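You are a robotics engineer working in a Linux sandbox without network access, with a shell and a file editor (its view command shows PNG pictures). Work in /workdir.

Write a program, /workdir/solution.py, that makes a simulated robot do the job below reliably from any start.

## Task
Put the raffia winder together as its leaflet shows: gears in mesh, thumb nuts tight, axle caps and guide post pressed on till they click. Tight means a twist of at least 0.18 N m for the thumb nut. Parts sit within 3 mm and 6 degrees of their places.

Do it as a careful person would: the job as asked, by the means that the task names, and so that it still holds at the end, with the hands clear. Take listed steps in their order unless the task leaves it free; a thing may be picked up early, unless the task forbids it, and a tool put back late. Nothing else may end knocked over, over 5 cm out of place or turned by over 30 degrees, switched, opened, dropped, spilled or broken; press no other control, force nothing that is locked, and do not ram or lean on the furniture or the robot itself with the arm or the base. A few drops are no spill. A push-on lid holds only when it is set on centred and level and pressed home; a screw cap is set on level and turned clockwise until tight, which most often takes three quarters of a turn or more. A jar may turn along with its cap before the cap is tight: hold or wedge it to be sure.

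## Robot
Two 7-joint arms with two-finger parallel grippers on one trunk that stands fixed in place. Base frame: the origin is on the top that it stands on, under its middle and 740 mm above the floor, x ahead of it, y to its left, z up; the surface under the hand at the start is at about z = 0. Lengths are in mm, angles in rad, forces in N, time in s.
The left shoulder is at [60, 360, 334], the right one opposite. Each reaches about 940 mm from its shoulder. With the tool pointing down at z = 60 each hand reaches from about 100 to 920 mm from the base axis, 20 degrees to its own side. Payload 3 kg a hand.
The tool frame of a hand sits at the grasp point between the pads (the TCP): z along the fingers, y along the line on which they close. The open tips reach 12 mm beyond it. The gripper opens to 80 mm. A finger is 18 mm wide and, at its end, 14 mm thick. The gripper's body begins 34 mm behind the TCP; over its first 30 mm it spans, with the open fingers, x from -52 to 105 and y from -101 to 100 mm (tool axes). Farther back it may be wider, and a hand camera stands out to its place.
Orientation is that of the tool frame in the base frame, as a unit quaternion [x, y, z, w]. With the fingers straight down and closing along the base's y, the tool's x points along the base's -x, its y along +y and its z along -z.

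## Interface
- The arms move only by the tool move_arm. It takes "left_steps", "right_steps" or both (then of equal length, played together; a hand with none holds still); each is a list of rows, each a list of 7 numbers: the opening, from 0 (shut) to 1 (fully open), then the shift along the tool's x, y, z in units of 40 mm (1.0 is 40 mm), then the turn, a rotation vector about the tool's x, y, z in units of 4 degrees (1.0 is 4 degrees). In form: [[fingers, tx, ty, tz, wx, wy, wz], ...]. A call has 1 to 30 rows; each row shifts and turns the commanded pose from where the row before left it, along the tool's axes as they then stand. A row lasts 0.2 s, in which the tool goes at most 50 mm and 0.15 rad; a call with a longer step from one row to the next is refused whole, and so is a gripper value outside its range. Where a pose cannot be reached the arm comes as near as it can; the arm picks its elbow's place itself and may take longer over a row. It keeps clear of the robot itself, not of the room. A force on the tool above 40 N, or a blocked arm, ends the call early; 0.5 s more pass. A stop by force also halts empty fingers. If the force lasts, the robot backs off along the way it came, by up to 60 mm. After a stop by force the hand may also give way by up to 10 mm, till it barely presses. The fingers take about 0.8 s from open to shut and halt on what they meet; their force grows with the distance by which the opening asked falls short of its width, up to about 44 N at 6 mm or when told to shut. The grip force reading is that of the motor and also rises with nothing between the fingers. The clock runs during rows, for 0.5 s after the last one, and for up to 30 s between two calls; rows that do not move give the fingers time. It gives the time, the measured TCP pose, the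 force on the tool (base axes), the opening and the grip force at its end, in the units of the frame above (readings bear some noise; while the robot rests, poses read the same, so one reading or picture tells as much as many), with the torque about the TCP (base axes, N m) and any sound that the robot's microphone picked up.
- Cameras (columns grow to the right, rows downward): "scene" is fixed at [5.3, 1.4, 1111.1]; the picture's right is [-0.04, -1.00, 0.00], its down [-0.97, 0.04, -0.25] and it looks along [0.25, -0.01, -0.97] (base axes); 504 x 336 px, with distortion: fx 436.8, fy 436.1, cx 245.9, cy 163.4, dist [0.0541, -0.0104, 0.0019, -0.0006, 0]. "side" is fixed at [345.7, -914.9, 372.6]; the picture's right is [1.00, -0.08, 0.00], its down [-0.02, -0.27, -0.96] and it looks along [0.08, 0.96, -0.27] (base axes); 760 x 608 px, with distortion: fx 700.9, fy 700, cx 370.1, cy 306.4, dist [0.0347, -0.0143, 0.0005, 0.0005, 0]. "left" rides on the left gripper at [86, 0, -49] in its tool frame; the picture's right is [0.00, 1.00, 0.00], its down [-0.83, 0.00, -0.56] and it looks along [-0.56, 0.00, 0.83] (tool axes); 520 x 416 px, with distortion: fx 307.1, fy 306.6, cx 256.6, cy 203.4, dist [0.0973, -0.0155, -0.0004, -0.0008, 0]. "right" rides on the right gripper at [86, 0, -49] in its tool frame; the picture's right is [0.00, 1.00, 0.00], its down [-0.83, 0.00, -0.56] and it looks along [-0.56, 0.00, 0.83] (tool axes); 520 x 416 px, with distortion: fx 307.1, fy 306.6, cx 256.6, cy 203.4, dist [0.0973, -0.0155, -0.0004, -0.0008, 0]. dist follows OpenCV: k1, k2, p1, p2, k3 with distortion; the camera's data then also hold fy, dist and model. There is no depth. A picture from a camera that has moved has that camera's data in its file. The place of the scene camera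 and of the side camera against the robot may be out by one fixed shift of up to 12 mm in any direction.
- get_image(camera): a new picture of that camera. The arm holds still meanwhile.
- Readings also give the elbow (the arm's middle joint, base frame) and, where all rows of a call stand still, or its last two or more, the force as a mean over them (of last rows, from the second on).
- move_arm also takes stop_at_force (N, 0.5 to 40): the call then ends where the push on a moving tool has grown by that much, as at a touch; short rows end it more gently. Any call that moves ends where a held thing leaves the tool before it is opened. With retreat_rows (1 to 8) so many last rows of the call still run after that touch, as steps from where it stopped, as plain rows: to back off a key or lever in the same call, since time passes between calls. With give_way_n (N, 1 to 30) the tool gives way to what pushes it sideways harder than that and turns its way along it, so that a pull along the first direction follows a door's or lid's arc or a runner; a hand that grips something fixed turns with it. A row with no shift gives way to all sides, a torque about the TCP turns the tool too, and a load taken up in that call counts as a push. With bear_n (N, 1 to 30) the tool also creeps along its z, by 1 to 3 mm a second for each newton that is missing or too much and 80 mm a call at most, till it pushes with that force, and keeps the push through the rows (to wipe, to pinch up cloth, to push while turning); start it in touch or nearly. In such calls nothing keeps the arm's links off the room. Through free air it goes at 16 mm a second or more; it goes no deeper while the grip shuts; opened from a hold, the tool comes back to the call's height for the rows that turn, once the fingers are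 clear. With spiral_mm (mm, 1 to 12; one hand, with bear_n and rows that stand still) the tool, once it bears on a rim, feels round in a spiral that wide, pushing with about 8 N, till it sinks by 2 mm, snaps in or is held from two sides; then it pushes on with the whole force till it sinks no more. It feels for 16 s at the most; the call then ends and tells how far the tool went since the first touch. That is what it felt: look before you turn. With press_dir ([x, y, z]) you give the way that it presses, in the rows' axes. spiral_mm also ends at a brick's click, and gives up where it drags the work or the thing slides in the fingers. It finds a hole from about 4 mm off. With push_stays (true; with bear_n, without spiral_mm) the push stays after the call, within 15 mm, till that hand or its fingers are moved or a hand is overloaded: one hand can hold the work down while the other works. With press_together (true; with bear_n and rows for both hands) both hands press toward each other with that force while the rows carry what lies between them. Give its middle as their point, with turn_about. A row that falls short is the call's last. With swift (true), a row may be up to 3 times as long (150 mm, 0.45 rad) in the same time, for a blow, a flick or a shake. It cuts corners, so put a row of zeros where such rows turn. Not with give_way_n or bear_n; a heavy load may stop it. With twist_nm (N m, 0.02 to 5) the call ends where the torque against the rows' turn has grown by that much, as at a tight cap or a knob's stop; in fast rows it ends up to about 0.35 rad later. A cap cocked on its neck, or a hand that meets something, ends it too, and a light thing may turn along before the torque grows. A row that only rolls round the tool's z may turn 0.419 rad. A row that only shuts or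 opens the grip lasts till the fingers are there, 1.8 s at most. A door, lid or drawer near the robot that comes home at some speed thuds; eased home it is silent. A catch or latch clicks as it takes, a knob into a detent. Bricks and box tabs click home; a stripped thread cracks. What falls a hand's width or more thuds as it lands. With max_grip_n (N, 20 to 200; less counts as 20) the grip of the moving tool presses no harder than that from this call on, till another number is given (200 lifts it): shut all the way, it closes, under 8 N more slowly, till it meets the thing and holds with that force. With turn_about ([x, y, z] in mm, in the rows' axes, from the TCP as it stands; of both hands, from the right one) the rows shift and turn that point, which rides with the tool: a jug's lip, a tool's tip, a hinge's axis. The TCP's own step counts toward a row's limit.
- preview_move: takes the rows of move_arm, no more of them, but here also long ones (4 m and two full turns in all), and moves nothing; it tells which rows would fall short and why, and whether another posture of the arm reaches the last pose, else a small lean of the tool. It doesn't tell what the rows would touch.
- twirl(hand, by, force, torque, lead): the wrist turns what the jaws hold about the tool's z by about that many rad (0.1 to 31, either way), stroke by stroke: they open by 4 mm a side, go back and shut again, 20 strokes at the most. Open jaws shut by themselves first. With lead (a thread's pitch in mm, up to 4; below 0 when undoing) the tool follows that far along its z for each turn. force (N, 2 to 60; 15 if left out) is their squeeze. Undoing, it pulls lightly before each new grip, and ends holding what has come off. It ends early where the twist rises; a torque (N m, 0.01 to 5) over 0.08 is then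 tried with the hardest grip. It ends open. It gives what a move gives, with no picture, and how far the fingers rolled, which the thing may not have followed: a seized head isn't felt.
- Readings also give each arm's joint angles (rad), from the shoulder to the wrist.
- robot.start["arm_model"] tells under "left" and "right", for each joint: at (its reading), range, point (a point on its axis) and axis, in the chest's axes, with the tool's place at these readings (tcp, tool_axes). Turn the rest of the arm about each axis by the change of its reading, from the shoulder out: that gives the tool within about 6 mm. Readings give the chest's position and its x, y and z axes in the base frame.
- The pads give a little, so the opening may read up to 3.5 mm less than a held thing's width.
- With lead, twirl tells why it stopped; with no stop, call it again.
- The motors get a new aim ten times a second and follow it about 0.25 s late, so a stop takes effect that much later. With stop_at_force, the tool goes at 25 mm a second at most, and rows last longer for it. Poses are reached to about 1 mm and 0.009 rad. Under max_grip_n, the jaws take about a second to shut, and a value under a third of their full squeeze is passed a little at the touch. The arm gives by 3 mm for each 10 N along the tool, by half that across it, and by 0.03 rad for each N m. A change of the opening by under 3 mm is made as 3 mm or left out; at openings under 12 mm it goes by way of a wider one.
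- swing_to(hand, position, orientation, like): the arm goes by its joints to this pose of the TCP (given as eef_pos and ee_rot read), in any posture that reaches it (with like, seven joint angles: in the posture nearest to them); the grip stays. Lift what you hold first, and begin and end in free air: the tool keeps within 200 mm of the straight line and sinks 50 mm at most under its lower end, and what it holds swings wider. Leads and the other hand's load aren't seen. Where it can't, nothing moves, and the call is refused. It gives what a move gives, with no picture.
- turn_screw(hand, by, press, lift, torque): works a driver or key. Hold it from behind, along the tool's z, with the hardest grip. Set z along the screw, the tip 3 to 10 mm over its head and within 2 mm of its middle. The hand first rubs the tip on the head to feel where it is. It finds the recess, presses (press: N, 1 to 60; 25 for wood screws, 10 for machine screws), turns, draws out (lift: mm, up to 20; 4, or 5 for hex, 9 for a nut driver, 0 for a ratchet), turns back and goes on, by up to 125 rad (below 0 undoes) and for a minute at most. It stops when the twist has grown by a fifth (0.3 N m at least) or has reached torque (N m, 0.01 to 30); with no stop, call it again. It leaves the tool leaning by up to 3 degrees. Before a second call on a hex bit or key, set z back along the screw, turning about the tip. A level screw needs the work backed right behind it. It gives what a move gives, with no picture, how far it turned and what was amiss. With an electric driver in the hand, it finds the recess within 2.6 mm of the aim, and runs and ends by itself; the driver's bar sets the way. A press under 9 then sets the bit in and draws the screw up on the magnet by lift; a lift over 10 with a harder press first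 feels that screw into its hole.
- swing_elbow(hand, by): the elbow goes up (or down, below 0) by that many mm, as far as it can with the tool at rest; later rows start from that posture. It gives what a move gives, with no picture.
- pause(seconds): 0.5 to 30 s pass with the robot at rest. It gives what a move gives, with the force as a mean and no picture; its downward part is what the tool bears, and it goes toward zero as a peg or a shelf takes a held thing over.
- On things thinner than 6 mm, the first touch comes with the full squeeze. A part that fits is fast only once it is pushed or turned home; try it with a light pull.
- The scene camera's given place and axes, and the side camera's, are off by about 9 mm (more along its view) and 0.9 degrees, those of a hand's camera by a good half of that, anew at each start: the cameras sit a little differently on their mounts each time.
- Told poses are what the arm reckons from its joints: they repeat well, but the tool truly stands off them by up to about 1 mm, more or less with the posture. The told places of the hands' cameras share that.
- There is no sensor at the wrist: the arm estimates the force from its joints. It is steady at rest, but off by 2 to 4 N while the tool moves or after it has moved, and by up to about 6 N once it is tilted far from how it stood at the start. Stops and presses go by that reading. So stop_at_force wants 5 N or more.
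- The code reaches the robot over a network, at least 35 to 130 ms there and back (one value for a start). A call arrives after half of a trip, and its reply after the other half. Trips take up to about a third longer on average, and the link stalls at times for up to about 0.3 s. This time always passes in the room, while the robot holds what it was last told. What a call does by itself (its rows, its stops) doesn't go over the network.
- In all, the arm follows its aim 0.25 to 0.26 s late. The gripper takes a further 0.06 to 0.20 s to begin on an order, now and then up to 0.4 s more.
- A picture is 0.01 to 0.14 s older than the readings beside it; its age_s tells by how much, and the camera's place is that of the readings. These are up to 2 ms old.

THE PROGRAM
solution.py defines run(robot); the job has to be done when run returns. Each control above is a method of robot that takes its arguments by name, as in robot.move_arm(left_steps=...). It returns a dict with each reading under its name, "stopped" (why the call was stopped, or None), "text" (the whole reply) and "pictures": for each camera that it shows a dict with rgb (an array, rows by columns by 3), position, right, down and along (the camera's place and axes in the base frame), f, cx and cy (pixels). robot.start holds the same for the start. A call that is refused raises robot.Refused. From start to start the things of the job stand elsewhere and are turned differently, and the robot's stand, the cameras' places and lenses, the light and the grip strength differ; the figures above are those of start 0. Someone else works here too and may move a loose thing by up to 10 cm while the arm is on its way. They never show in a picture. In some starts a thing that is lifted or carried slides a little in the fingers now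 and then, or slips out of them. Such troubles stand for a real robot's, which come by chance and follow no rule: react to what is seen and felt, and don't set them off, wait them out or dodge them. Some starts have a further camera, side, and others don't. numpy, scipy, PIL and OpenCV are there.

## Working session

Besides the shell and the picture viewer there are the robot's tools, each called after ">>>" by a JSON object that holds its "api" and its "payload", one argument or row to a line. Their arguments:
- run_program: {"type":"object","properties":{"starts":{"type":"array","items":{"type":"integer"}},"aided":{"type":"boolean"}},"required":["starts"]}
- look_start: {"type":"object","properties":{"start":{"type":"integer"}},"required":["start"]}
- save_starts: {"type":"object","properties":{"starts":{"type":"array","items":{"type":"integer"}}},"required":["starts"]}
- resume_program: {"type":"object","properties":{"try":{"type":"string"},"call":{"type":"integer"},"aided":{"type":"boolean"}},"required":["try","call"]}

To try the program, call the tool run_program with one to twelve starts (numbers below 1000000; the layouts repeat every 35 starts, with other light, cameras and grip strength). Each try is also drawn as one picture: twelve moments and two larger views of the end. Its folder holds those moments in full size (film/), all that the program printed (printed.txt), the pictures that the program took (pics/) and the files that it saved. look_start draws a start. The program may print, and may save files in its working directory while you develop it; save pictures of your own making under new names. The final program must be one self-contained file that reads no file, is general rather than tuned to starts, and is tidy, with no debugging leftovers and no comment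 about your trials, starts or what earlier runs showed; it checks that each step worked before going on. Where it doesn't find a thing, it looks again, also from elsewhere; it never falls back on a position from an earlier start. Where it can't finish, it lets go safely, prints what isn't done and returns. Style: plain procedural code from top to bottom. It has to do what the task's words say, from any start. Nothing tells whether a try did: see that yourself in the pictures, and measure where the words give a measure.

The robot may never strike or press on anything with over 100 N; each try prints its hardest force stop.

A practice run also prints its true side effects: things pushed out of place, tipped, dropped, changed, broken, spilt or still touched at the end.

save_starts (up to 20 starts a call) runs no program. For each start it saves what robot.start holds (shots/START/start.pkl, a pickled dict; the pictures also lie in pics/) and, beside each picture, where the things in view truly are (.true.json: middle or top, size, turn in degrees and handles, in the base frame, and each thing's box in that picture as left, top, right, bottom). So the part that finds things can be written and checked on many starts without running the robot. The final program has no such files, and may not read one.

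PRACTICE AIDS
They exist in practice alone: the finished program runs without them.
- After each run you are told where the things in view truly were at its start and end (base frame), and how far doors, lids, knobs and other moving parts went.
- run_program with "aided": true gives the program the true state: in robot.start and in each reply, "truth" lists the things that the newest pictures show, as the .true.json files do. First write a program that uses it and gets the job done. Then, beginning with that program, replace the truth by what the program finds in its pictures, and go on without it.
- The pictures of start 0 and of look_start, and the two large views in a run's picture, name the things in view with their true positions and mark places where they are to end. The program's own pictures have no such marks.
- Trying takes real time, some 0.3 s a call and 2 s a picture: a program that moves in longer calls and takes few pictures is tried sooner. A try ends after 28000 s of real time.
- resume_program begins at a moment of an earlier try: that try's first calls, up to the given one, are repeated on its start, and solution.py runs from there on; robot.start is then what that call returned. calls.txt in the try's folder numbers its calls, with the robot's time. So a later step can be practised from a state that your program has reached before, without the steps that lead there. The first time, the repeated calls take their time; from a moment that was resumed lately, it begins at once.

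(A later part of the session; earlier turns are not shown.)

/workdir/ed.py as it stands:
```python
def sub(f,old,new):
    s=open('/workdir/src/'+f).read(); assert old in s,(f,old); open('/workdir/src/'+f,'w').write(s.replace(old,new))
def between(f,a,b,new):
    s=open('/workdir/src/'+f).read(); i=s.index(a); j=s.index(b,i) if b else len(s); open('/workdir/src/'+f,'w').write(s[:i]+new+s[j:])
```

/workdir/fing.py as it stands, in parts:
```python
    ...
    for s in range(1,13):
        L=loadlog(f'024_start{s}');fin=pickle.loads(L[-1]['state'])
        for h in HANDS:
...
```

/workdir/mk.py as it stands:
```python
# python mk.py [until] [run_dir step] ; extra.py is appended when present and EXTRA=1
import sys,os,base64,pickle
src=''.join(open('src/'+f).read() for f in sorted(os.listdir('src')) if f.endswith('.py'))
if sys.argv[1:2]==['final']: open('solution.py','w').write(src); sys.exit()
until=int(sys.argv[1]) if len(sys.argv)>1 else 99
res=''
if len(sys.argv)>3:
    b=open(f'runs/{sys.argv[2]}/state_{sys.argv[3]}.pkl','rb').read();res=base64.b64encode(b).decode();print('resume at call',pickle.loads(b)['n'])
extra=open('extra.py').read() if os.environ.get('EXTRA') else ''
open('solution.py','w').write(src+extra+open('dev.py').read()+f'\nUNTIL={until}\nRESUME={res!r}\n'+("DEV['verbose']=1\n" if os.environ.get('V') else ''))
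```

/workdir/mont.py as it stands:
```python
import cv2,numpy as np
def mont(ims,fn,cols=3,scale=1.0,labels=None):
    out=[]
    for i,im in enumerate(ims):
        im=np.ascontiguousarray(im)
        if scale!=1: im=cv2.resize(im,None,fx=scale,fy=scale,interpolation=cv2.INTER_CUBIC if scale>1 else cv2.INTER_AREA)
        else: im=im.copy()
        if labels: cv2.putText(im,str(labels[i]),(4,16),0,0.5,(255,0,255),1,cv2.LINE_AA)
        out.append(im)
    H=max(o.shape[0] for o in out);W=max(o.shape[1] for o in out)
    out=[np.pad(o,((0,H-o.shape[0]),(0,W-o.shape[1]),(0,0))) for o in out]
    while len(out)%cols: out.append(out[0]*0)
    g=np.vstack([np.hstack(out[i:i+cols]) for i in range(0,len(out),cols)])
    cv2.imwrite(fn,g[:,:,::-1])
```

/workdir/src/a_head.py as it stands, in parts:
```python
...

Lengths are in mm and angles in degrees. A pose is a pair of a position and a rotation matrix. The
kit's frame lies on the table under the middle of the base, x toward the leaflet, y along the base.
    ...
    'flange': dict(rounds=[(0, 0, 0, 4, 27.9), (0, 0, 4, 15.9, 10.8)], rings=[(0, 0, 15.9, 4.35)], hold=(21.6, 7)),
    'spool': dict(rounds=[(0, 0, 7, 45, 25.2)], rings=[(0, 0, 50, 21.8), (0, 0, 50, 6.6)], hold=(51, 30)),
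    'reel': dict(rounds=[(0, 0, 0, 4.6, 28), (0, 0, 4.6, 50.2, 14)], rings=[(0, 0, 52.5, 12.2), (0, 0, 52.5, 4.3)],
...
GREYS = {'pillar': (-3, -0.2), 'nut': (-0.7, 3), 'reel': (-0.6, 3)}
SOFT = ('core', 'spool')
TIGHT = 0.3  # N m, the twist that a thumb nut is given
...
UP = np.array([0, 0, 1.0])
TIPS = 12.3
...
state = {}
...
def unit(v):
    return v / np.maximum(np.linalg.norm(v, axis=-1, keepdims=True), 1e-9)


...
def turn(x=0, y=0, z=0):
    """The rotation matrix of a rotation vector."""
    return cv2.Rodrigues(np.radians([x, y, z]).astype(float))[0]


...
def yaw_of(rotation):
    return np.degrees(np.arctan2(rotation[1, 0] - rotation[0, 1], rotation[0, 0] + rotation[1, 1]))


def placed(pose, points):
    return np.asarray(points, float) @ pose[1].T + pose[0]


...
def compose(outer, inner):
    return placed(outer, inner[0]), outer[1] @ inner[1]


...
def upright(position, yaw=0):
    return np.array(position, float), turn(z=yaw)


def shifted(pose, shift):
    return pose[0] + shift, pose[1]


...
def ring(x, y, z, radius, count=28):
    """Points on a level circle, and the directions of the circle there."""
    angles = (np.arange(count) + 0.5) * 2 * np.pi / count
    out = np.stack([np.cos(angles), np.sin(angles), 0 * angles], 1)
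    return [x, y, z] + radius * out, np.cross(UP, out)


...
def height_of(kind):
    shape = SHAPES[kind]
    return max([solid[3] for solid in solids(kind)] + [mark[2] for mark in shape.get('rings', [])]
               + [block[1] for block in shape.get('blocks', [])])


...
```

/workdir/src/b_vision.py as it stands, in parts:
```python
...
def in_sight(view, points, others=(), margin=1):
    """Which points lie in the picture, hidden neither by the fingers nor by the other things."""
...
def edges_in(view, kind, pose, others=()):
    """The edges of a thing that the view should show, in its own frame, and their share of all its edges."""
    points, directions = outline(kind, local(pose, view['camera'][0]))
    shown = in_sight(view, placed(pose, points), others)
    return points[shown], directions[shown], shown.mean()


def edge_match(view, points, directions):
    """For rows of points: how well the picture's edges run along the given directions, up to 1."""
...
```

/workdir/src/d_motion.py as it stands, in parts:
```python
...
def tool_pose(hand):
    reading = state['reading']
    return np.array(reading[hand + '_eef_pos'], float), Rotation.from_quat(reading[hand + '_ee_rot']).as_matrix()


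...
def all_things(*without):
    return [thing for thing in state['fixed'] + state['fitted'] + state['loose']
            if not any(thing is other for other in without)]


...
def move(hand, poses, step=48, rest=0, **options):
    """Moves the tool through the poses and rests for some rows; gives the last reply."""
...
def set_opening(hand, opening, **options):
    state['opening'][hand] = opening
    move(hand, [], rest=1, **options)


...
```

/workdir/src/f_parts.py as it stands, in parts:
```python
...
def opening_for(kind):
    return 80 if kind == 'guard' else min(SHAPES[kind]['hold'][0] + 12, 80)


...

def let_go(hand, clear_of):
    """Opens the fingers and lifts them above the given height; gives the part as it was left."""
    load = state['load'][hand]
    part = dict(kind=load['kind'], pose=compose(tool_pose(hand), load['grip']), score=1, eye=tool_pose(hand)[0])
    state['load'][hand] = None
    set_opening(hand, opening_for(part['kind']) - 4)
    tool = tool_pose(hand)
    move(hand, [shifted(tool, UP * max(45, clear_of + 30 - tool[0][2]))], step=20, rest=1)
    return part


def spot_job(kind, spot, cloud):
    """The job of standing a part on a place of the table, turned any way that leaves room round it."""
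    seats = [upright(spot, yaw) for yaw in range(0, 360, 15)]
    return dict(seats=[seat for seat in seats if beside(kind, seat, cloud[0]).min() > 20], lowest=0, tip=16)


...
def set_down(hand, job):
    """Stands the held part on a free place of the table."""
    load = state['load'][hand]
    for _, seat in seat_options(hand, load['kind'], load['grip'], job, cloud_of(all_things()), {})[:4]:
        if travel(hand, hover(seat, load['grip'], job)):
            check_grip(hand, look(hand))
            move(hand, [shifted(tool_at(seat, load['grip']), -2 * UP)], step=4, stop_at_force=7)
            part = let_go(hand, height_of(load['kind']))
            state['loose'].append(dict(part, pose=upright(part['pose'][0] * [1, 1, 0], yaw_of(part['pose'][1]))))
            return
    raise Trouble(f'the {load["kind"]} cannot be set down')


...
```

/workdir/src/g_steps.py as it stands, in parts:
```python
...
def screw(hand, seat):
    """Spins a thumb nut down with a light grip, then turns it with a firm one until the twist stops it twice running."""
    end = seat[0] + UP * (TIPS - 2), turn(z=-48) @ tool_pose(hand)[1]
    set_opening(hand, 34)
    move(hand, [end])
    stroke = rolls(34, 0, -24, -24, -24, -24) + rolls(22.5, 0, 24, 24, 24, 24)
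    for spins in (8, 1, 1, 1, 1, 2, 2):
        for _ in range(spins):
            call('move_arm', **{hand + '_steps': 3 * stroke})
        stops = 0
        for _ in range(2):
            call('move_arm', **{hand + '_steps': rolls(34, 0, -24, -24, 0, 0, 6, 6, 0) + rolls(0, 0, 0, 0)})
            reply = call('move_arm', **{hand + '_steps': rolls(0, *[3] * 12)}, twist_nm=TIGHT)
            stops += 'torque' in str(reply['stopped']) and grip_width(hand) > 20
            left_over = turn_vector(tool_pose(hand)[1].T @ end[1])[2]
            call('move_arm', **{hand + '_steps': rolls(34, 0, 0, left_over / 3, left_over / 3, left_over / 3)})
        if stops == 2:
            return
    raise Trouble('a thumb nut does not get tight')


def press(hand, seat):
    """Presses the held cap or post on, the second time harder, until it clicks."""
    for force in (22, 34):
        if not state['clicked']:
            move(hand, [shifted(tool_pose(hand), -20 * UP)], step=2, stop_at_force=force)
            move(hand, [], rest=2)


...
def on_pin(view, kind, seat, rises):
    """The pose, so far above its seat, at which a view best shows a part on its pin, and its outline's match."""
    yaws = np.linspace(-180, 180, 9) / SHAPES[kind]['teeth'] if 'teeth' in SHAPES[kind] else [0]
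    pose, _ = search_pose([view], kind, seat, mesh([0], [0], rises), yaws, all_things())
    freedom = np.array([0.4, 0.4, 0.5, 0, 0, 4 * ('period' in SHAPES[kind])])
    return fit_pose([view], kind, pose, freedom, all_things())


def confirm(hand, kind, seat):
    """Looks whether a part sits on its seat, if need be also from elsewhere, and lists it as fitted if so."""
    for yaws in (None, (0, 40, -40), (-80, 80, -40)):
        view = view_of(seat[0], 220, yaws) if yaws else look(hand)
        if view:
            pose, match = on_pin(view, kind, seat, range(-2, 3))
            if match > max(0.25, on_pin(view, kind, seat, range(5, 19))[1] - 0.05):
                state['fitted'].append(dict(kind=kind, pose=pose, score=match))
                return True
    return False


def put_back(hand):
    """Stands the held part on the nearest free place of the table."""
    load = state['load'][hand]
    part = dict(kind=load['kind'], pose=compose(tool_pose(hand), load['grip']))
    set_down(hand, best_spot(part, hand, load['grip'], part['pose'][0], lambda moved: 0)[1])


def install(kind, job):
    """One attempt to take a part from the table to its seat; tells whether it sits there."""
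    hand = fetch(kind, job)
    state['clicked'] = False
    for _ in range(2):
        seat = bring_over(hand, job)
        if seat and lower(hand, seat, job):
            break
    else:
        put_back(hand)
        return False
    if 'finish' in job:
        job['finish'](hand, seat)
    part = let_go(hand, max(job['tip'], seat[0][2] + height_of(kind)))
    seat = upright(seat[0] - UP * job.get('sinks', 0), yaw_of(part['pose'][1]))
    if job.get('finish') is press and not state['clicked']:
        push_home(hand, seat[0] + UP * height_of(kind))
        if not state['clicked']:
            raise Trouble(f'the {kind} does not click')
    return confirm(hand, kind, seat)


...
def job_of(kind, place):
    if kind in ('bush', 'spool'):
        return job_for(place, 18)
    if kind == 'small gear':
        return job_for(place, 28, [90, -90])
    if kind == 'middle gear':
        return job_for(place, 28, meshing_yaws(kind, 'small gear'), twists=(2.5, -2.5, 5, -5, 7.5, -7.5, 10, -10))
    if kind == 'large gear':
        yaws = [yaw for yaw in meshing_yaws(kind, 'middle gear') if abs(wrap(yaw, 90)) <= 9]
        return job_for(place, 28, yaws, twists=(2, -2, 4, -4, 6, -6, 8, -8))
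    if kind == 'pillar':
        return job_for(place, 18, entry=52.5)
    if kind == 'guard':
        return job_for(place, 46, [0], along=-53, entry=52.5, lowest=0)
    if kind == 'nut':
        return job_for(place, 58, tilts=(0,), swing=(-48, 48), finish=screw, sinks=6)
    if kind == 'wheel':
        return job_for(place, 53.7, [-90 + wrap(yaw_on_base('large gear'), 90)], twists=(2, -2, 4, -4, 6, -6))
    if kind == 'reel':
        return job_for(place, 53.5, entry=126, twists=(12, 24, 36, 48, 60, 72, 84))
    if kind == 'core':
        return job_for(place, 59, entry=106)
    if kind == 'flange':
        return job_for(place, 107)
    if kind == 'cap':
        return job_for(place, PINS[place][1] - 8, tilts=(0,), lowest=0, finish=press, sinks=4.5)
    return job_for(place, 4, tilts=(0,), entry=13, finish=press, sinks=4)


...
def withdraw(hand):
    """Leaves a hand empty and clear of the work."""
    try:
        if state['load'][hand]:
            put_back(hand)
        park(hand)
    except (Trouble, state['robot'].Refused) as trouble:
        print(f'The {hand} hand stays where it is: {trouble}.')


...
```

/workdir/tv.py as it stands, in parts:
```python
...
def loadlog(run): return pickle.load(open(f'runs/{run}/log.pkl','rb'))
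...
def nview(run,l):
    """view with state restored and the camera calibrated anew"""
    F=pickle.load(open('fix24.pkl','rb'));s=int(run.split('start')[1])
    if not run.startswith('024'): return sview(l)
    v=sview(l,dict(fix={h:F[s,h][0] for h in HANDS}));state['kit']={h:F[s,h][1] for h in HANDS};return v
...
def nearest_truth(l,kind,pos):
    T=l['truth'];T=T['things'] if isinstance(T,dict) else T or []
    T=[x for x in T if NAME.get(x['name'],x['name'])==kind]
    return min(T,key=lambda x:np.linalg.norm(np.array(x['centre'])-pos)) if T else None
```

```bash
cd /workdir; cat > t.py <<'EOF'
from tv import *
from scipy.optimize import minimize
D=[]
for s in range(1,13):
    run=f'024_start{s}'
    for l in loadlog(run):
        x=nearest_truth(l,'spool',np.zeros(3))
        if not x or x['tilt']>1: continue
        c=np.array(x['centre'],float);eye=np.array(l['pic']['position'])
        if np.linalg.norm(eye-c)<260:
            v=nview(run,l);p=upright(c-[0,0,25])
            if edges_in(v,'spool',p,[t for t in all_things() if t['kind']!='spool'])[2]>0.7 : D.append((v,p))
print(len(D))
def parts(v,p):
    out=[]
    for z,r0,zs in ((50,6.6,0),(50,21.8,0),(45,25.2,0),(5,25.2,0),(50,9,0)):
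        pass
best={}
for name,zs,rs,side in (('hole',np.arange(48,52.1,.5),np.arange(5.5,10,.25),0),('top',np.arange(42,52.1,1),np.arange(19,26.5,.5),0),('bottom',np.arange(0,10,1),np.arange(20,27,.5),1)):
    M=np.zeros((len(zs),len(rs)))
    for v,p in D:
        for i,z in enumerate(zs):
            for j,r in enumerate(rs):
                P,d=ring(0,0,z,r);P=placed(p,P);k=in_sight(v,P)
                if side: k&=((P-p[0])@unit((v['camera'][0]-p[0])*[1,1,0]))>r*0.4
                if k.sum()>4: M[i,j]+=edge_match(v,P[k][None],d[k])[0]/len(D)
    print(name,rs);np.set_printoptions(precision=0)
    for z,m in zip(zs,M): print(z,(m*100).astype(int))
    np.set_printoptions(precision=2)
EOF
python t.py
```

```text
24
hole [5.5  5.75 6.   6.25 6.5  6.75 7.   7.25 7.5  7.75 8.   8.25 8.5  8.75 9.   9.25 9.5  9.75]
48.0 [38 41 45 49 52 54 56 58 60 61 62 62 60 57 53 48 43 38]
48.5 [39 44 48 53 56 58 60 61 63 64 65 65 64 61 56 51 45 39]
49.0 [38 44 51 56 60 63 64 65 66 66 65 65 64 62 58 53 47 40]
49.5 [37 43 50 55 60 64 67 68 68 68 66 64 62 59 55 51 45 39]
50.0 [37 42 47 52 56 61 65 68 69 69 67 64 60 56 51 47 42 36]
50.5 [37 40 44 48 52 56 59 62 64 65 64 61 58 54 49 44 40 35]
51.0 [35 38 41 45 48 51 54 57 58 59 58 56 53 50 46 42 38 34]
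51.5 [32 35 38 41 44 47 50 52 53 53 52 51 48 45 41 38 35 32]
52.0 [30 32 35 38 41 44 46 47 48 48 47 46 43 41 38 35 32 30]
top [19.  19.5 20.  20.5 21.  21.5 22.  22.5 23.  23.5 24.  24.5 25.  25.5 26. ]
42.0 [ 6  6  8 10 13 16 19 22 25 28 31 33 37 42 45]
43.0 [ 4  6  7 10 13 16 20 24 27 30 34 38 42 45 46]
44.0 [ 4  5  6  9 12 16 20 25 29 34 39 44 47 49 46]
45.0 [ 3  4  5  9 12 16 20 26 34 40 45 49 51 49 44]
46.0 [ 2  3  5  9 14 18 23 31 40 47 51 52 50 45 38]
47.0 [ 0  1  4  8 15 23 31 39 46 50 51 49 44 38 31]
48.0 [ 1  1  2  9 20 33 43 49 49 47 42 37 33 29 25]
49.0 [ 2  4  7 16 27 39 47 49 44 37 32 29 26 25 23]
50.0 [ 8 11 16 23 30 36 40 39 37 32 28 26 24 22 19]
51.0 [12 16 20 24 27 30 31 32 32 29 26 25 22 19 17]
52.0 [16 19 21 22 23 24 25 26 27 25 24 22 20 19 17]
bottom [20.  20.5 21.  21.5 22.  22.5 23.  23.5 24.  24.5 25.  25.5 26.  26.5]
0 [27 29 32 34 38 43 47 48 49 50 50 47 42 35]
1 [27 28 29 31 34 40 46 49 51 52 52 49 44 37]
2 [26 27 28 29 31 34 41 48 53 55 55 52 46 40]
3 [26 27 27 27 29 31 35 44 52 58 59 56 50 42]
4 [27 28 27 27 28 29 31 37 48 57 63 62 54 45]
5 [28 28 28 28 28 28 29 33 41 52 62 65 60 50]
6 [28 28 28 28 29 29 29 31 36 45 57 65 64 56]
7 [28 29 29 28 29 29 30 30 33 41 51 61 65 60]
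8 [27 29 30 29 30 30 30 30 32 37 47 56 62 61]
9 [25 28 30 30 31 31 31 31 32 36 42 51 58 59]
```

```bash
cd /workdir; cat > t2.py <<'EOF'
from ed import *
sub('a_head.py',"'spool': dict(rounds=[(0, 0, 7, 45, 25.2)], rings=[(0, 0, 50, 21.8), (0, 0, 50, 6.6)]","'spool': dict(rounds=[(0, 0, 5, 45, 25.2)], rings=[(0, 0, 49, 22.4), (0, 0, 49.8, 7.2)]")
sub('g_steps.py',"""            if match > max(0.25, on_pin(view, kind, seat, range(5, 19))[1] - 0.05):
""","""            higher, higher_match = on_pin(view, kind, seat, range(6, 19))
            if match > 0.25 and (match > higher_match or higher[0][2] < seat[0][2] + 4):
""")
sub('g_steps.py',"""    try:
        if state['load'][hand]:
            put_back(hand)
""","""    try:
        if state['load'][hand]:
            put_back(hand)
""")
sub('g_steps.py',"""    end = seat[0] + UP * (TIPS - 2), turn(z=-48) @ tool_pose(hand)[1]
    set_opening(hand, 34)
    move(hand, [end])
""","""    end = seat[0] + UP * (TIPS - 2), turn(z=-48) @ tool_pose(hand)[1]
    move(hand, [end])
""")
sub('g_steps.py',"""    if 'finish' in job:
        job['finish'](hand, seat)
    part = let_go(hand, max(job['tip'], seat[0][2] + height_of(kind)))
    seat = upright(seat[0] - UP * job.get('sinks', 0), yaw_of(part['pose'][1]))
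    if job.get('finish') is press and not state['clicked']:
""","""    if kind in PRESSED:
        press(hand)
    part = let_go(hand)
    if kind == 'nut':
        screw(hand, seat)
    rise(hand, max(job['tip'], seat[0][2] + height_of(kind)))
    seat = upright(seat[0] - UP * job.get('sinks', 0), yaw_of(part['pose'][1]))
    if kind in PRESSED and not state['clicked']:
""")
sub('g_steps.py',"def press(hand, seat):","def press(hand):")
sub('g_steps.py',", finish=screw","")
sub('g_steps.py',", finish=press","")
sub('a_head.py',"SOFT = ('core', 'spool')","SOFT, PRESSED = ('core', 'spool'), ('cap', 'post')")
between('f_parts.py','def let_go(','def spot_job(','''def let_go(hand):
    """Opens the fingers; gives the part as it is left."""
    load = state['load'][hand]
    part = dict(kind=load['kind'], pose=compose(tool_pose(hand), load['grip']), score=1, eye=tool_pose(hand)[0])
    state['load'][hand] = None
    set_opening(hand, opening_for(part['kind']) - 4)
    return part


def rise(hand, clear_of):
    """Lifts the fingers well above the given height."""
    tool = tool_pose(hand)
    move(hand, [shifted(tool, UP * max(45, clear_of + 30 - tool[0][2]))], step=20, rest=1)


''')
sub('f_parts.py',"""            part = let_go(hand, height_of(load['kind']))
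""","""            part = let_go(hand)
            rise(hand, height_of(load['kind']))
""")
EOF
python t2.py; python t.py >/dev/null 2>&1; export OMP_NUM_THREADS=1 OPENBLAS_NUM_THREADS=1; (timeout 560 python sim.py q 7 > /tmp/a.txt &) ; timeout 560 python sim.py q 12 1 > /tmp/b.txt; sleep 40; cat /tmp/a.txt /tmp/b.txt; python mk.py
```

```text
12 47s pillar 0.7 r358 y-3 -> r391 y41 H 130 NOWAY[l618 y99 t35] via[pillar l618 y99 t45 > l434 y-20 t45 d540] | nut via | core via
1 35s small gear via | middle gear via | guard 10.9 r417 y64 -> r304 y65 H 170 z22 | wheel via
```

>>> {"api": "run_program", "payload": {
  "starts": [2,4,5,6,7,8,12,13,14,18,23,28],
  "aided": true
}}

```text
start 2: the program ran to its end; ended at 1040 s after 481 calls; force stops 1, the hardest at 40 N; side effects: none; picture: runs/026_start2/film.png
truly, at the start (base frame, mm): brass bush middle [160.0, 258.0, 5.0], turned 166.0 degrees; brass bush middle [460.0, 21.0, 5.0], turned -16.0 degrees; brass bush middle [202.0, 6.0, 5.0], turned -143.0 degrees; large gear middle [636.0, -344.0, 20.0], turned 164.0 degrees; small gear middle [327.0, -280.0, 20.0], turned -123.0 degrees; middle gear middle [249.0, -60.0, 9.0], turned -161.0 degrees; pillar middle [444.0, -25.0, 14.0], turned 160.0 degrees; pillar middle [253.0, 209.0, 14.0], turned 24.0 degrees; gear guard middle [500.0, -35.0, 15.0], turned -90.0 degrees; hand wheel middle [434.0, -276.0, 20.0], turned -153.0 degrees; reel middle [408.0, 218.0, 27.0], turned -60.0 degrees; card core middle [97.0, -26.0, 24.0], turned 65.0 degrees; top flange middle [263.0, 99.0, 9.0], turned 51.0 degrees; small raffia spool middle [454.0, 311.0, 25.0], turned 174.0 degrees; thumb nut middle [295.0, -151.0, 7.0], turned 153.0 degrees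; thumb nut middle [299.0, -451.0, 7.0], turned 14.0 degrees
truly, at the end (base frame, mm): brass bush middle [385.0, -76.0, 23.0], turned -125.0 degrees; brass bush middle [385.0, -130.0, 23.0], turned 100.0 degrees; brass bush middle [385.0, -37.0, 23.0], turned -163.0 degrees; large gear middle [385.0, -130.0, 48.0], turned 175.0 degrees; small gear middle [385.0, -37.0, 48.0], turned -97.0 degrees; middle gear middle [385.0, -76.0, 37.0], turned -175.0 degrees; pillar middle [385.0, -193.0, 32.0], turned 53.0 degrees; pillar middle [385.0, 17.0, 32.0], turned 27.0 degrees; gear guard middle [385.0, -88.0, 49.0], turned -90.0 degrees; hand wheel middle [385.0, -130.0, 74.0], turned -96.0 degrees; reel middle [385.0, -37.0, 80.0], turned -9.0 degrees; card core middle [385.0, -37.0, 83.0], turned 49.0 degrees; top flange middle [385.0, -37.0, 115.0], turned 20.0 degrees; small raffia spool middle [385.0, 112.0, 43.0], turned 145.0 degrees; thumb nut middle [385.0, -193.0, 59.0], turned -165.0 degrees; thumb nut middle [385.0, 17.0, 59.0], turned 106.0 degrees
Looking for it again: the cap slipped from the fingers.
The winder is put together.

start 4: the program ran to its end; ended at 921 s after 440 calls; force stops 0; side effects: none; picture: runs/026_start4/film.png
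truly, at the start (base frame, mm): brass bush middle [369.0, 218.0, 5.0], turned -5.0 degrees; brass bush middle [456.0, -49.0, 5.0], turned -37.0 degrees; brass bush middle [144.0, -4.0, 5.0], turned -153.0 degrees; large gear middle [208.0, -262.0, 20.0], turned 115.0 degrees; small gear middle [273.0, -371.0, 20.0], turned -153.0 degrees; middle gear middle [132.0, -115.0, 9.0], turned 7.0 degrees; pillar middle [202.0, 36.0, 14.0], turned 149.0 degrees; pillar middle [448.0, -159.0, 14.0], turned 74.0 degrees; gear guard middle [500.0, -35.0, 15.0], turned -90.0 degrees; hand wheel middle [602.0, -347.0, 20.0], turned -68.0 degrees; reel middle [287.0, 367.0, 27.0], turned 14.0 degrees; card core middle [258.0, -37.0, 24.0], turned 151.0 degrees; top flange middle [394.0, 319.0, 9.0], turned -95.0 degrees; small raffia spool middle [445.0, 218.0, 25.0], turned -154.0 degrees; thumb nut middle [481.0, -343.0, 7.0], turned 82.0 degrees; thumb nut middle [455.0, -279.0, 7.0], turned -85.0 degrees
truly, at the end (base frame, mm): brass bush middle [385.0, -76.0, 23.0], turned 145.0 degrees; brass bush middle [385.0, -130.0, 23.0], turned 175.0 degrees; brass bush middle [385.0, -37.0, 23.0], turned 41.0 degrees; large gear middle [385.0, -130.0, 48.0], turned -178.0 degrees; small gear middle [385.0, -37.0, 48.0], turned -94.0 degrees; middle gear middle [385.0, -76.0, 37.0], turned -22.0 degrees; pillar middle [385.0, 17.0, 32.0], turned 119.0 degrees; pillar middle [385.0, -193.0, 32.0], turned 145.0 degrees; gear guard middle [385.0, -88.0, 49.0], turned -90.0 degrees; hand wheel middle [385.0, -131.0, 74.0], turned -88.0 degrees; reel middle [385.0, -37.0, 80.0], turned -6.0 degrees; card core middle [385.0, -36.0, 83.0], turned -179.0 degrees; top flange middle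 [385.0, -37.0, 115.0], turned -126.0 degrees; small raffia spool middle [385.0, 113.0, 43.0], turned -169.0 degrees; thumb nut middle [385.0, -193.0, 59.0], turned 146.0 degrees; thumb nut middle [385.0, 17.0, 59.0], turned 32.0 degrees
The winder is put together.

start 5: the program ran to its end; ended at 929 s after 463 calls; force stops 0; side effects: none; picture: runs/026_start5/film.png
truly, at the start (base frame, mm): brass bush middle [251.0, 100.0, 5.0], turned 133.0 degrees; brass bush middle [236.0, -19.0, 5.0], turned -168.0 degrees; brass bush middle [252.0, 33.0, 5.0], turned 66.0 degrees; large gear middle [336.0, -316.0, 20.0], turned 20.0 degrees; small gear middle [288.0, -99.0, 20.0], turned -148.0 degrees; middle gear middle [526.0, -461.0, 9.0], turned 135.0 degrees; pillar middle [211.0, 69.0, 14.0], turned 87.0 degrees; pillar middle [306.0, 64.0, 14.0], turned 85.0 degrees; gear guard middle [500.0, -35.0, 15.0], turned -90.0 degrees; hand wheel middle [536.0, -329.0, 20.0], turned -3.0 degrees; reel middle [148.0, -37.0, 27.0], turned 48.0 degrees; card core middle [288.0, 282.0, 24.0], turned 68.0 degrees; top flange middle [304.0, 357.0, 9.0], turned -18.0 degrees; small raffia spool middle [531.0, 280.0, 25.0], turned 46.0 degrees; thumb nut middle [442.0, -39.0, 7.0], turned 146.0 degrees; thumb nut middle [150.0, -165.0, 7.0], turned -128.0 degrees
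truly, at the end (base frame, mm): brass bush middle [385.0, -76.0, 23.0], turned 95.0 degrees; brass bush middle [385.0, -37.0, 23.0], turned 176.0 degrees; brass bush middle [385.0, -130.0, 23.0], turned 172.0 degrees; large gear middle [385.0, -130.0, 48.0], turned 99.0 degrees; small gear middle [385.0, -37.0, 48.0], turned -116.0 degrees; middle gear middle [385.0, -76.0, 37.0], turned 81.0 degrees; pillar middle [385.0, 17.0, 32.0], turned 57.0 degrees; pillar middle [385.0, -193.0, 32.0], turned 159.0 degrees; gear guard middle [385.0, -87.0, 49.0], turned -90.0 degrees; hand wheel middle [385.0, -130.0, 74.0], turned -81.0 degrees; reel middle [385.0, -37.0, 80.0], turned 62.0 degrees; card core middle [385.0, -37.0, 83.0], turned 23.0 degrees; top flange middle [385.0, -37.0, 115.0], turned -78.0 degrees; small raffia spool middle [385.0, 112.0, 43.0], turned 16.0 degrees; thumb nut middle [385.0, 17.0, 59.0], turned -127.0 degrees; thumb nut middle [385.0, -193.0, 59.0], turned 165.0 degrees
Looking for it again: the nut slipped from the fingers.
The winder is put together.

start 6: the program ran to its end; ended at 958 s after 458 calls; force stops 0; side effects: none; picture: runs/026_start6/film.png
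truly, at the start (base frame, mm): brass bush middle [322.0, 106.0, 5.0], turned 74.0 degrees; brass bush middle [469.0, 349.0, 5.0], turned 112.0 degrees; brass bush middle [461.0, 19.0, 5.0], turned 39.0 degrees; large gear middle [253.0, -157.0, 20.0], turned -164.0 degrees; small gear middle [137.0, 153.0, 20.0], turned -62.0 degrees; middle gear middle [281.0, 222.0, 9.0], turned -113.0 degrees; pillar middle [234.0, 434.0, 14.0], turned -90.0 degrees; pillar middle [306.0, -81.0, 14.0], turned 43.0 degrees; gear guard middle [500.0, 65.0, 15.0], turned -90.0 degrees; hand wheel middle [420.0, -156.0, 20.0], turned 62.0 degrees; reel middle [320.0, 362.0, 27.0], turned -35.0 degrees; card core middle [350.0, 515.0, 24.0], turned -143.0 degrees; top flange middle [164.0, 40.0, 9.0], turned -137.0 degrees; small raffia spool middle [546.0, 409.0, 25.0], turned 95.0 degrees; thumb nut middle [304.0, -242.0, 7.0], turned 119.0 degrees; thumb nut middle [296.0, -5.0, 7.0], turned -140.0 degrees
truly, at the end (base frame, mm): brass bush middle [385.0, 24.0, 23.0], turned 126.0 degrees; brass bush middle [385.0, 63.0, 23.0], turned 15.0 degrees; brass bush middle [385.0, -30.0, 23.0], turned -67.0 degrees; large gear middle [385.0, -30.0, 48.0], turned -174.0 degrees; small gear middle [385.0, 63.0, 48.0], turned -81.0 degrees; middle gear middle [385.0, 24.0, 37.0], turned -163.0 degrees; pillar middle [385.0, -93.0, 32.0], turned 111.0 degrees; pillar middle [385.0, 117.0, 32.0], turned -2.0 degrees; gear guard middle [386.0, 12.0, 49.0], turned -90.0 degrees; hand wheel middle [385.0, -30.0, 74.0], turned -84.0 degrees; reel middle [385.0, 63.0, 80.0], turned -81.0 degrees; card core middle [385.0, 64.0, 83.0], turned 126.0 degrees; top flange middle [385.0, 63.0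, 115.0], turned -67.0 degrees; small raffia spool middle [384.0, 212.0, 43.0], turned 66.0 degrees; thumb nut middle [385.0, 117.0, 59.0], turned -61.0 degrees; thumb nut middle [385.0, -93.0, 59.0], turned -87.0 degrees
The winder is put together.

start 7: the program ran to its end; ended at 842 s after 398 calls; force stops 2, the hardest at 40 N; side effects: wn nut0 is still touched; picture: runs/026_start7/film.png
truly, at the start (base frame, mm): brass bush middle [346.0, 1.0, 5.0], turned 156.0 degrees; brass bush middle [229.0, 172.0, 5.0], turned 10.0 degrees; brass bush middle [174.0, 70.0, 5.0], turned -129.0 degrees; large gear middle [10.0, -177.0, 20.0], turned 65.0 degrees; small gear middle [242.0, -160.0, 20.0], turned 85.0 degrees; middle gear middle [85.0, 143.0, 9.0], turned -31.0 degrees; pillar middle [467.0, 254.0, 14.0], turned -80.0 degrees; pillar middle [384.0, 30.0, 14.0], turned -170.0 degrees; gear guard middle [400.0, -25.0, 15.0], turned -135.0 degrees; hand wheel middle [100.0, -68.0, 20.0], turned -55.0 degrees; reel middle [656.0, 239.0, 27.0], turned -140.0 degrees; card core middle [417.0, 439.0, 24.0], turned -30.0 degrees; top flange middle [308.0, 286.0, 9.0], turned 118.0 degrees; small raffia spool middle [534.0, 443.0, 25.0], turned -50.0 degrees; thumb nut middle [-62.0, -55.0, 7.0], turned 138.0 degrees; thumb nut middle [146.0, -222.0, 7.0], turned 100.0 degrees
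truly, at the end (base frame, mm): brass bush middle [251.0, -11.0, 23.0], turned 123.0 degrees; brass bush middle [289.0, 28.0, 23.0], turned -37.0 degrees; brass bush middle [317.0, 55.0, 23.0], turned -159.0 degrees; large gear middle [251.0, -11.0, 48.0], turned 41.0 degrees; small gear middle [317.0, 55.0, 48.0], turned 38.0 degrees; middle gear middle [290.0, 27.0, 37.0], turned -64.0 degrees; pillar middle [206.0, -55.0, 32.0], turned -141.0 degrees; pillar middle [355.0, 93.0, 32.0], turned -97.0 degrees; gear guard middle [281.0, 20.0, 49.0], turned -135.0 degrees; hand wheel middle [100.0, -68.0, 20.0], turned -55.0 degrees; reel middle [656.0, 239.0, 27.0], turned -140.0 degrees; card core middle [417.0, 439.0, 24.0], turned -30.0 degrees; top flange middle [308.0, 286.0, 9.0], turned 118.0 degrees; small raffia spool middle [534.0, 443.0, 25.0], turned -50.0 degrees; thumb nut middle [-89.0, -54.0, 64.0], turned 131.0 degrees; thumb nut middle [206.0, -55.0, 59.0], turned -99.0 degrees
Looking for it again: the nut slipped from the fingers.
Stopped: the nut cannot be set down. Not fitted: nut, wheel, reel, core, flange, cap, cap, spool, post
The right hand stays where it is: the nut cannot be set down.

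start 8: the program ran to its end; ended at 1043 s after 439 calls; force stops 1, the hardest at 40 N; side effects: none; picture: runs/026_start8/film.png
truly, at the start (base frame, mm): brass bush middle [219.0, -205.0, 5.0], turned 117.0 degrees; brass bush middle [355.0, 234.0, 5.0], turned 3.0 degrees; brass bush middle [491.0, 108.0, 5.0], turned -158.0 degrees; large gear middle [233.0, -7.0, 20.0], turned -169.0 degrees; small gear middle [277.0, 112.0, 20.0], turned 98.0 degrees; middle gear middle [213.0, -275.0, 9.0], turned -133.0 degrees; pillar middle [296.0, -82.0, 14.0], turned -73.0 degrees; pillar middle [123.0, 177.0, 14.0], turned -143.0 degrees; gear guard middle [500.0, -35.0, 15.0], turned -90.0 degrees; hand wheel middle [429.0, -311.0, 20.0], turned -171.0 degrees; reel middle [241.0, 355.0, 27.0], turned -113.0 degrees; card core middle [325.0, 419.0, 24.0], turned -137.0 degrees; top flange middle [607.0, 330.0, 9.0], turned -93.0 degrees; small raffia spool middle [459.0, 226.0, 25.0], turned -14.0 degrees; thumb nut middle [229.0, -99.0, 7.0], turned -158.0 degrees; thumb nut middle [347.0, -415.0, 7.0], turned 68.0 degrees
truly, at the end (base frame, mm): 
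Looking for it again: the bush slipped from the fingers.
Looking for it again: the bush slipped from the fingers.
Looking for it again: the nut slipped from the fingers.
Stopped: a thumb nut does not get tight. Not fitted: nut, wheel, reel, core, flange, cap, cap, spool, post

start 12: the program ran to its end; ended at 1043 s after 508 calls; force stops 0; side effects: none; picture: runs/026_start12/film.png
truly, at the start (base frame, mm): brass bush middle [254.0, -150.0, 5.0], turned 4.0 degrees; brass bush middle [389.0, 271.0, 5.0], turned 133.0 degrees; brass bush middle [288.0, 189.0, 5.0], turned -17.0 degrees; large gear middle [92.0, -146.0, 20.0], turned -159.0 degrees; small gear middle [274.0, 25.0, 20.0], turned 12.0 degrees; middle gear middle [192.0, -173.0, 9.0], turned -96.0 degrees; pillar middle [670.0, 259.0, 14.0], turned -32.0 degrees; pillar middle [227.0, 170.0, 14.0], turned 2.0 degrees; gear guard middle [500.0, 15.0, 15.0], turned -90.0 degrees; hand wheel middle [356.0, -238.0, 20.0], turned -79.0 degrees; reel middle [206.0, 112.0, 27.0], turned 91.0 degrees; card core middle [176.0, 257.0, 24.0], turned -145.0 degrees; top flange middle [318.0, 359.0, 9.0], turned -78.0 degrees; small raffia spool middle [472.0, 340.0, 25.0], turned 1.0 degrees; thumb nut middle [310.0, -319.0, 7.0], turned 71.0 degrees; thumb nut middle [307.0, -428.0, 7.0], turned 136.0 degrees
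truly, at the end (base frame, mm): brass bush middle [385.0, -80.0, 23.0], turned 98.0 degrees; brass bush middle [385.0, 13.0, 23.0], turned 177.0 degrees; brass bush middle [385.0, -26.0, 23.0], turned -62.0 degrees; large gear middle [385.0, -80.0, 48.0], turned 93.0 degrees; small gear middle [385.0, 13.0, 48.0], turned -90.0 degrees; middle gear middle [385.0, -26.0, 37.0], turned -160.0 degrees; pillar middle [385.0, -143.0, 32.0], turned 150.0 degrees; pillar middle [385.0, 68.0, 32.0], turned -28.0 degrees; gear guard middle [385.0, -38.0, 49.0], turned -90.0 degrees; hand wheel middle [384.0, -80.0, 74.0], turned -87.0 degrees; reel middle [385.0, 13.0, 80.0], turned 89.0 degrees; card core middle [384.0, 14.0, 83.0], turned -145.0 degrees; top flange middle [385.0, 13.0, 115.0], turned -122.0 degrees; small raffia spool middle [385.0, 163.0, 43.0], turned -30.0 degrees; thumb nut middle [385.0, -143.0, 59.0], turned 99.0 degrees; thumb nut middle [385.0, 67.0, 59.0], turned -125.0 degrees
The winder is put together.

start 13: the program ran to its end; ended at 936 s after 463 calls; force stops 1, the hardest at 40 N; side effects: none; picture: runs/026_start13/film.png
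truly, at the start (base frame, mm): brass bush middle [431.0, 205.0, 5.0], turned 163.0 degrees; brass bush middle [212.0, 217.0, 5.0], turned 160.0 degrees; brass bush middle [486.0, -216.0, 5.0], turned 1.0 degrees; large gear middle [182.0, -304.0, 20.0], turned 19.0 degrees; small gear middle [166.0, 48.0, 20.0], turned -157.0 degrees; middle gear middle [241.0, -124.0, 9.0], turned -85.0 degrees; pillar middle [514.0, 111.0, 14.0], turned 115.0 degrees; pillar middle [309.0, -127.0, 14.0], turned -77.0 degrees; gear guard middle [500.0, -35.0, 15.0], turned -90.0 degrees; hand wheel middle [399.0, -321.0, 20.0], turned 143.0 degrees; reel middle [322.0, 214.0, 27.0], turned 43.0 degrees; card core middle [371.0, 355.0, 24.0], turned -61.0 degrees; top flange middle [261.0, 344.0, 9.0], turned 82.0 degrees; small raffia spool middle [606.0, 256.0, 25.0], turned 55.0 degrees; thumb nut middle [329.0, -470.0, 7.0], turned -138.0 degrees; thumb nut middle [319.0, -65.0, 7.0], turned 110.0 degrees
truly, at the end (base frame, mm): brass bush middle [385.0, -76.0, 23.0], turned -171.0 degrees; brass bush middle [385.0, -130.0, 23.0], turned 115.0 degrees; brass bush middle [385.0, -37.0, 23.0], turned 22.0 degrees; large gear middle [385.0, -130.0, 48.0], turned 86.0 degrees; small gear middle [385.0, -37.0, 48.0], turned -102.0 degrees; middle gear middle [385.0, -76.0, 37.0], turned -84.0 degrees; pillar middle [385.0, -193.0, 32.0], turned 151.0 degrees; pillar middle [385.0, 17.0, 32.0], turned -15.0 degrees; gear guard middle [386.0, -89.0, 49.0], turned -90.0 degrees; hand wheel middle [385.0, -129.0, 74.0], turned -94.0 degrees; reel middle [385.0, -37.0, 80.0], turned 77.0 degrees; card core middle [385.0, -38.0, 83.0], turned -106.0 degrees; top flange middle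 [385.0, -37.0, 115.0], turned 36.0 degrees; small raffia spool middle [385.0, 113.0, 43.0], turned 85.0 degrees; thumb nut middle [385.0, 17.0, 59.0], turned -40.0 degrees; thumb nut middle [385.0, -193.0, 59.0], turned 153.0 degrees
The winder is put together.

start 14: the program ran to its end; ended at 311 s after 178 calls; force stops 0; side effects: none; picture: runs/026_start14/film.png
truly, at the start (base frame, mm): brass bush middle [177.0, -173.0, 5.0], turned -158.0 degrees; brass bush middle [306.0, 34.0, 5.0], turned -61.0 degrees; brass bush middle [304.0, 144.0, 5.0], turned -95.0 degrees; large gear middle [82.0, -231.0, 20.0], turned -132.0 degrees; small gear middle [267.0, 238.0, 20.0], turned -159.0 degrees; middle gear middle [275.0, -81.0, 9.0], turned -167.0 degrees; pillar middle [303.0, -10.0, 14.0], turned 148.0 degrees; pillar middle [492.0, 350.0, 14.0], turned 20.0 degrees; gear guard middle [500.0, 65.0, 15.0], turned -90.0 degrees; hand wheel middle [507.0, -300.0, 20.0], turned 62.0 degrees; reel middle [226.0, 470.0, 27.0], turned -148.0 degrees; card core middle [333.0, 368.0, 24.0], turned 124.0 degrees; top flange middle [410.0, 446.0, 9.0], turned -157.0 degrees; small raffia spool middle [411.0, 300.0, 25.0], turned 96.0 degrees; thumb nut middle [298.0, -264.0, 7.0], turned 138.0 degrees; thumb nut middle [262.0, 128.0, 7.0], turned 172.0 degrees
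truly, at the end (base frame, mm): brass bush middle [385.0, -30.0, 23.0], turned 128.0 degrees; brass bush middle [385.0, 24.0, 23.0], turned -37.0 degrees; brass bush middle [385.0, 63.0, 23.0], turned -115.0 degrees; large gear middle [82.0, -231.0, 20.0], turned -132.0 degrees; small gear middle [267.0, 238.0, 20.0], turned -159.0 degrees; middle gear middle [275.0, -81.0, 9.0], turned -167.0 degrees; pillar middle [303.0, -10.0, 14.0], turned 148.0 degrees; pillar middle [492.0, 350.0, 14.0], turned 20.0 degrees; gear guard middle [500.0, 65.0, 15.0], turned -90.0 degrees; hand wheel middle [507.0, -300.0, 20.0], turned 62.0 degrees; reel middle [226.0, 470.0, 27.0], turned -148.0 degrees; card core middle [333.0, 368.0, 24.0], turned 124.0 degrees; top flange middle [410.0, 446.0, 9.0], turned -157.0 degrees; small raffia spool middle [411.0, 300.0, 25.0], turned 96.0 degrees; thumb nut middle [298.0, -264.0, 7.0], turned 138.0 degrees; thumb nut middle [262.0, 128.0, 7.0], turned 172.0 degrees
Stopped: no bush is to be seen. Not fitted: bush, small gear, middle gear, large gear, pillar, pillar, guard, nut, nut, wheel, reel, core, flange, cap, cap, spool, post

start 18: the program ran to its end; ended at 330 s after 187 calls; force stops 0; side effects: none; picture: runs/026_start18/film.png
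truly, at the start (base frame, mm): brass bush middle [331.0, 169.0, 5.0], turned 61.0 degrees; brass bush middle [377.0, -257.0, 5.0], turned -140.0 degrees; brass bush middle [364.0, -339.0, 5.0], turned 83.0 degrees; large gear middle [385.0, -416.0, 20.0], turned 106.0 degrees; small gear middle [280.0, -101.0, 20.0], turned 164.0 degrees; middle gear middle [185.0, -39.0, 9.0], turned 89.0 degrees; pillar middle [245.0, 157.0, 14.0], turned 70.0 degrees; pillar middle [445.0, -49.0, 14.0], turned -148.0 degrees; gear guard middle [500.0, -35.0, 15.0], turned -90.0 degrees; hand wheel middle [545.0, -305.0, 20.0], turned -60.0 degrees; reel middle [163.0, 255.0, 27.0], turned -6.0 degrees; card core middle [297.0, 80.0, 24.0], turned 172.0 degrees; top flange middle [305.0, 307.0, 9.0], turned 168.0 degrees; small raffia spool middle [436.0, 270.0, 25.0], turned 151.0 degrees; thumb nut middle [231.0, -326.0, 7.0], turned 59.0 degrees; thumb nut middle [298.0, -207.0, 7.0], turned -150.0 degrees
truly, at the end (base frame, mm): brass bush middle [385.0, -37.0, 23.0], turned 64.0 degrees; brass bush middle [385.0, -76.0, 23.0], turned -81.0 degrees; brass bush middle [385.0, -130.0, 23.0], turned 114.0 degrees; large gear middle [385.0, -130.0, 48.0], turned 177.0 degrees; small gear middle [385.0, -37.0, 48.0], turned -88.0 degrees; middle gear middle [385.0, -76.0, 37.0], turned 92.0 degrees; pillar middle [385.0, 17.0, 32.0], turned 39.0 degrees; pillar middle [385.0, -193.0, 32.0], turned -66.0 degrees; gear guard middle [500.0, -35.0, 15.0], turned -90.0 degrees; hand wheel middle [545.0, -305.0, 20.0], turned -60.0 degrees; reel middle [163.0, 255.0, 27.0], turned -6.0 degrees; card core middle [297.0, 80.0, 24.0], turned 172.0 degrees; top flange middle [305.0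, 307.0, 9.0], turned 168.0 degrees; small raffia spool middle [436.0, 270.0, 25.0], turned 151.0 degrees; thumb nut middle [231.0, -326.0, 7.0], turned 59.0 degrees; thumb nut middle [298.0, -207.0, 7.0], turned -150.0 degrees
Stopped: the guard cannot be gripped. Not fitted: guard, nut, nut, wheel, reel, core, flange, cap, cap, spool, post

start 23: the program ran to its end; ended at 777 s after 350 calls; force stops 8, the hardest at 70 N; side effects: none; picture: runs/026_start23/film.png
truly, at the start (base frame, mm): brass bush middle [449.0, 109.0, 5.0], turned -95.0 degrees; brass bush middle [407.0, -80.0, 5.0], turned 43.0 degrees; brass bush middle [420.0, -234.0, 5.0], turned 15.0 degrees; large gear middle [474.0, -332.0, 20.0], turned 164.0 degrees; small gear middle [272.0, -257.0, 20.0], turned 155.0 degrees; middle gear middle [123.0, -229.0, 9.0], turned 12.0 degrees; pillar middle [344.0, 249.0, 14.0], turned -3.0 degrees; pillar middle [398.0, 256.0, 14.0], turned -180.0 degrees; gear guard middle [450.0, -35.0, 15.0], turned -90.0 degrees; hand wheel middle [169.0, -440.0, 20.0], turned 92.0 degrees; reel middle [167.0, -8.0, 27.0], turned 101.0 degrees; card core middle [236.0, -32.0, 24.0], turned -82.0 degrees; top flange middle [179.0, 141.0, 9.0], turned 174.0 degrees; small raffia spool middle [218.0, 368.0, 25.0], turned 138.0 degrees; thumb nut middle [217.0, -233.0, 7.0], turned 67.0 degrees; thumb nut middle [391.0, -131.0, 7.0], turned 176.0 degrees
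truly, at the end (base frame, mm): brass bush middle [335.0, -130.0, 23.0], turned -112.0 degrees; brass bush middle [335.0, -76.0, 23.0], turned -171.0 degrees; brass bush middle [335.0, -37.0, 23.0], turned 72.0 degrees; large gear middle [335.0, -130.0, 48.0], turned 173.0 degrees; small gear middle [335.0, -37.0, 48.0], turned -61.0 degrees; middle gear middle [335.0, -76.0, 37.0], turned 30.0 degrees; pillar middle [335.0, -193.0, 32.0], turned -68.0 degrees; pillar middle [335.0, 17.0, 32.0], turned 159.0 degrees; gear guard middle [335.0, -89.0, 49.0], turned -90.0 degrees; hand wheel middle [169.0, -440.0, 20.0], turned 92.0 degrees; reel middle [167.0, -8.0, 27.0], turned 101.0 degrees; card core middle [236.0, -32.0, 24.0], turned -82.0 degrees; top flange middle [179.0, 141.0, 9.0], turned 174.0 degrees; small raffia spool middle [218.0, 368.0, 25.0], turned 138.0 degrees; thumb nut middle [335.0, 17.0, 59.0], turned -110.0 degrees; thumb nut middle [335.0, -193.0, 59.0], turned 107.0 degrees
Looking for it again: the nut slipped from the fingers.
Stopped: row 3 steps farther than a row can; nothing moved. Not fitted: nut, wheel, reel, core, flange, cap, cap, spool, post

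start 28: the program ran to its end; ended at 447 s after 234 calls; force stops 0; side effects: none; picture: runs/026_start28/film.png
truly, at the start (base frame, mm): brass bush middle [482.0, 27.0, 5.0], turned 157.0 degrees; brass bush middle [219.0, 350.0, 5.0], turned -7.0 degrees; brass bush middle [224.0, -213.0, 5.0], turned -21.0 degrees; large gear middle [291.0, 51.0, 20.0], turned 12.0 degrees; small gear middle [263.0, -272.0, 20.0], turned -95.0 degrees; middle gear middle [335.0, -228.0, 9.0], turned -153.0 degrees; pillar middle [450.0, 181.0, 14.0], turned 103.0 degrees; pillar middle [417.0, 339.0, 14.0], turned -31.0 degrees; gear guard middle [500.0, 65.0, 15.0], turned -90.0 degrees; hand wheel middle [149.0, 114.0, 20.0], turned 83.0 degrees; reel middle [332.0, 347.0, 27.0], turned -16.0 degrees; card core middle [426.0, 443.0, 24.0], turned 69.0 degrees; top flange middle [211.0, 240.0, 9.0], turned -87.0 degrees; small raffia spool middle [515.0, 379.0, 25.0], turned -92.0 degrees; thumb nut middle [261.0, 168.0, 7.0], turned -169.0 degrees; thumb nut middle [512.0, -186.0, 7.0], turned -179.0 degrees
truly, at the end (base frame, mm): brass bush middle [482.0, 27.0, 5.0], turned 157.0 degrees; brass bush middle [385.0, 24.0, 23.0], turned -82.0 degrees; brass bush middle [385.0, 63.0, 23.0], turned -12.0 degrees; large gear middle [291.0, 51.0, 20.0], turned 12.0 degrees; small gear middle [263.0, -272.0, 20.0], turned -95.0 degrees; middle gear middle [335.0, -228.0, 9.0], turned -153.0 degrees; pillar middle [450.0, 181.0, 14.0], turned 103.0 degrees; pillar middle [417.0, 339.0, 14.0], turned -31.0 degrees; gear guard middle [500.0, 65.0, 15.0], turned -90.0 degrees; hand wheel middle [149.0, 114.0, 20.0], turned 83.0 degrees; reel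 middle [332.0, 347.0, 27.0], turned -16.0 degrees; card core middle [426.0, 443.0, 24.0], turned 69.0 degrees; top flange middle [211.0, 240.0, 9.0], turned -87.0 degrees; small raffia spool middle [515.0, 379.0, 25.0], turned -92.0 degrees; thumb nut middle [261.0, 168.0, 7.0], turned -169.0 degrees; thumb nut middle [512.0, -186.0, 7.0], turned -179.0 degrees
Stopped: no bush is to be seen. Not fitted: bush, small gear, middle gear, large gear, pillar, pillar, guard, nut, nut, wheel, reel, core, flange, cap, cap, spool, post
```

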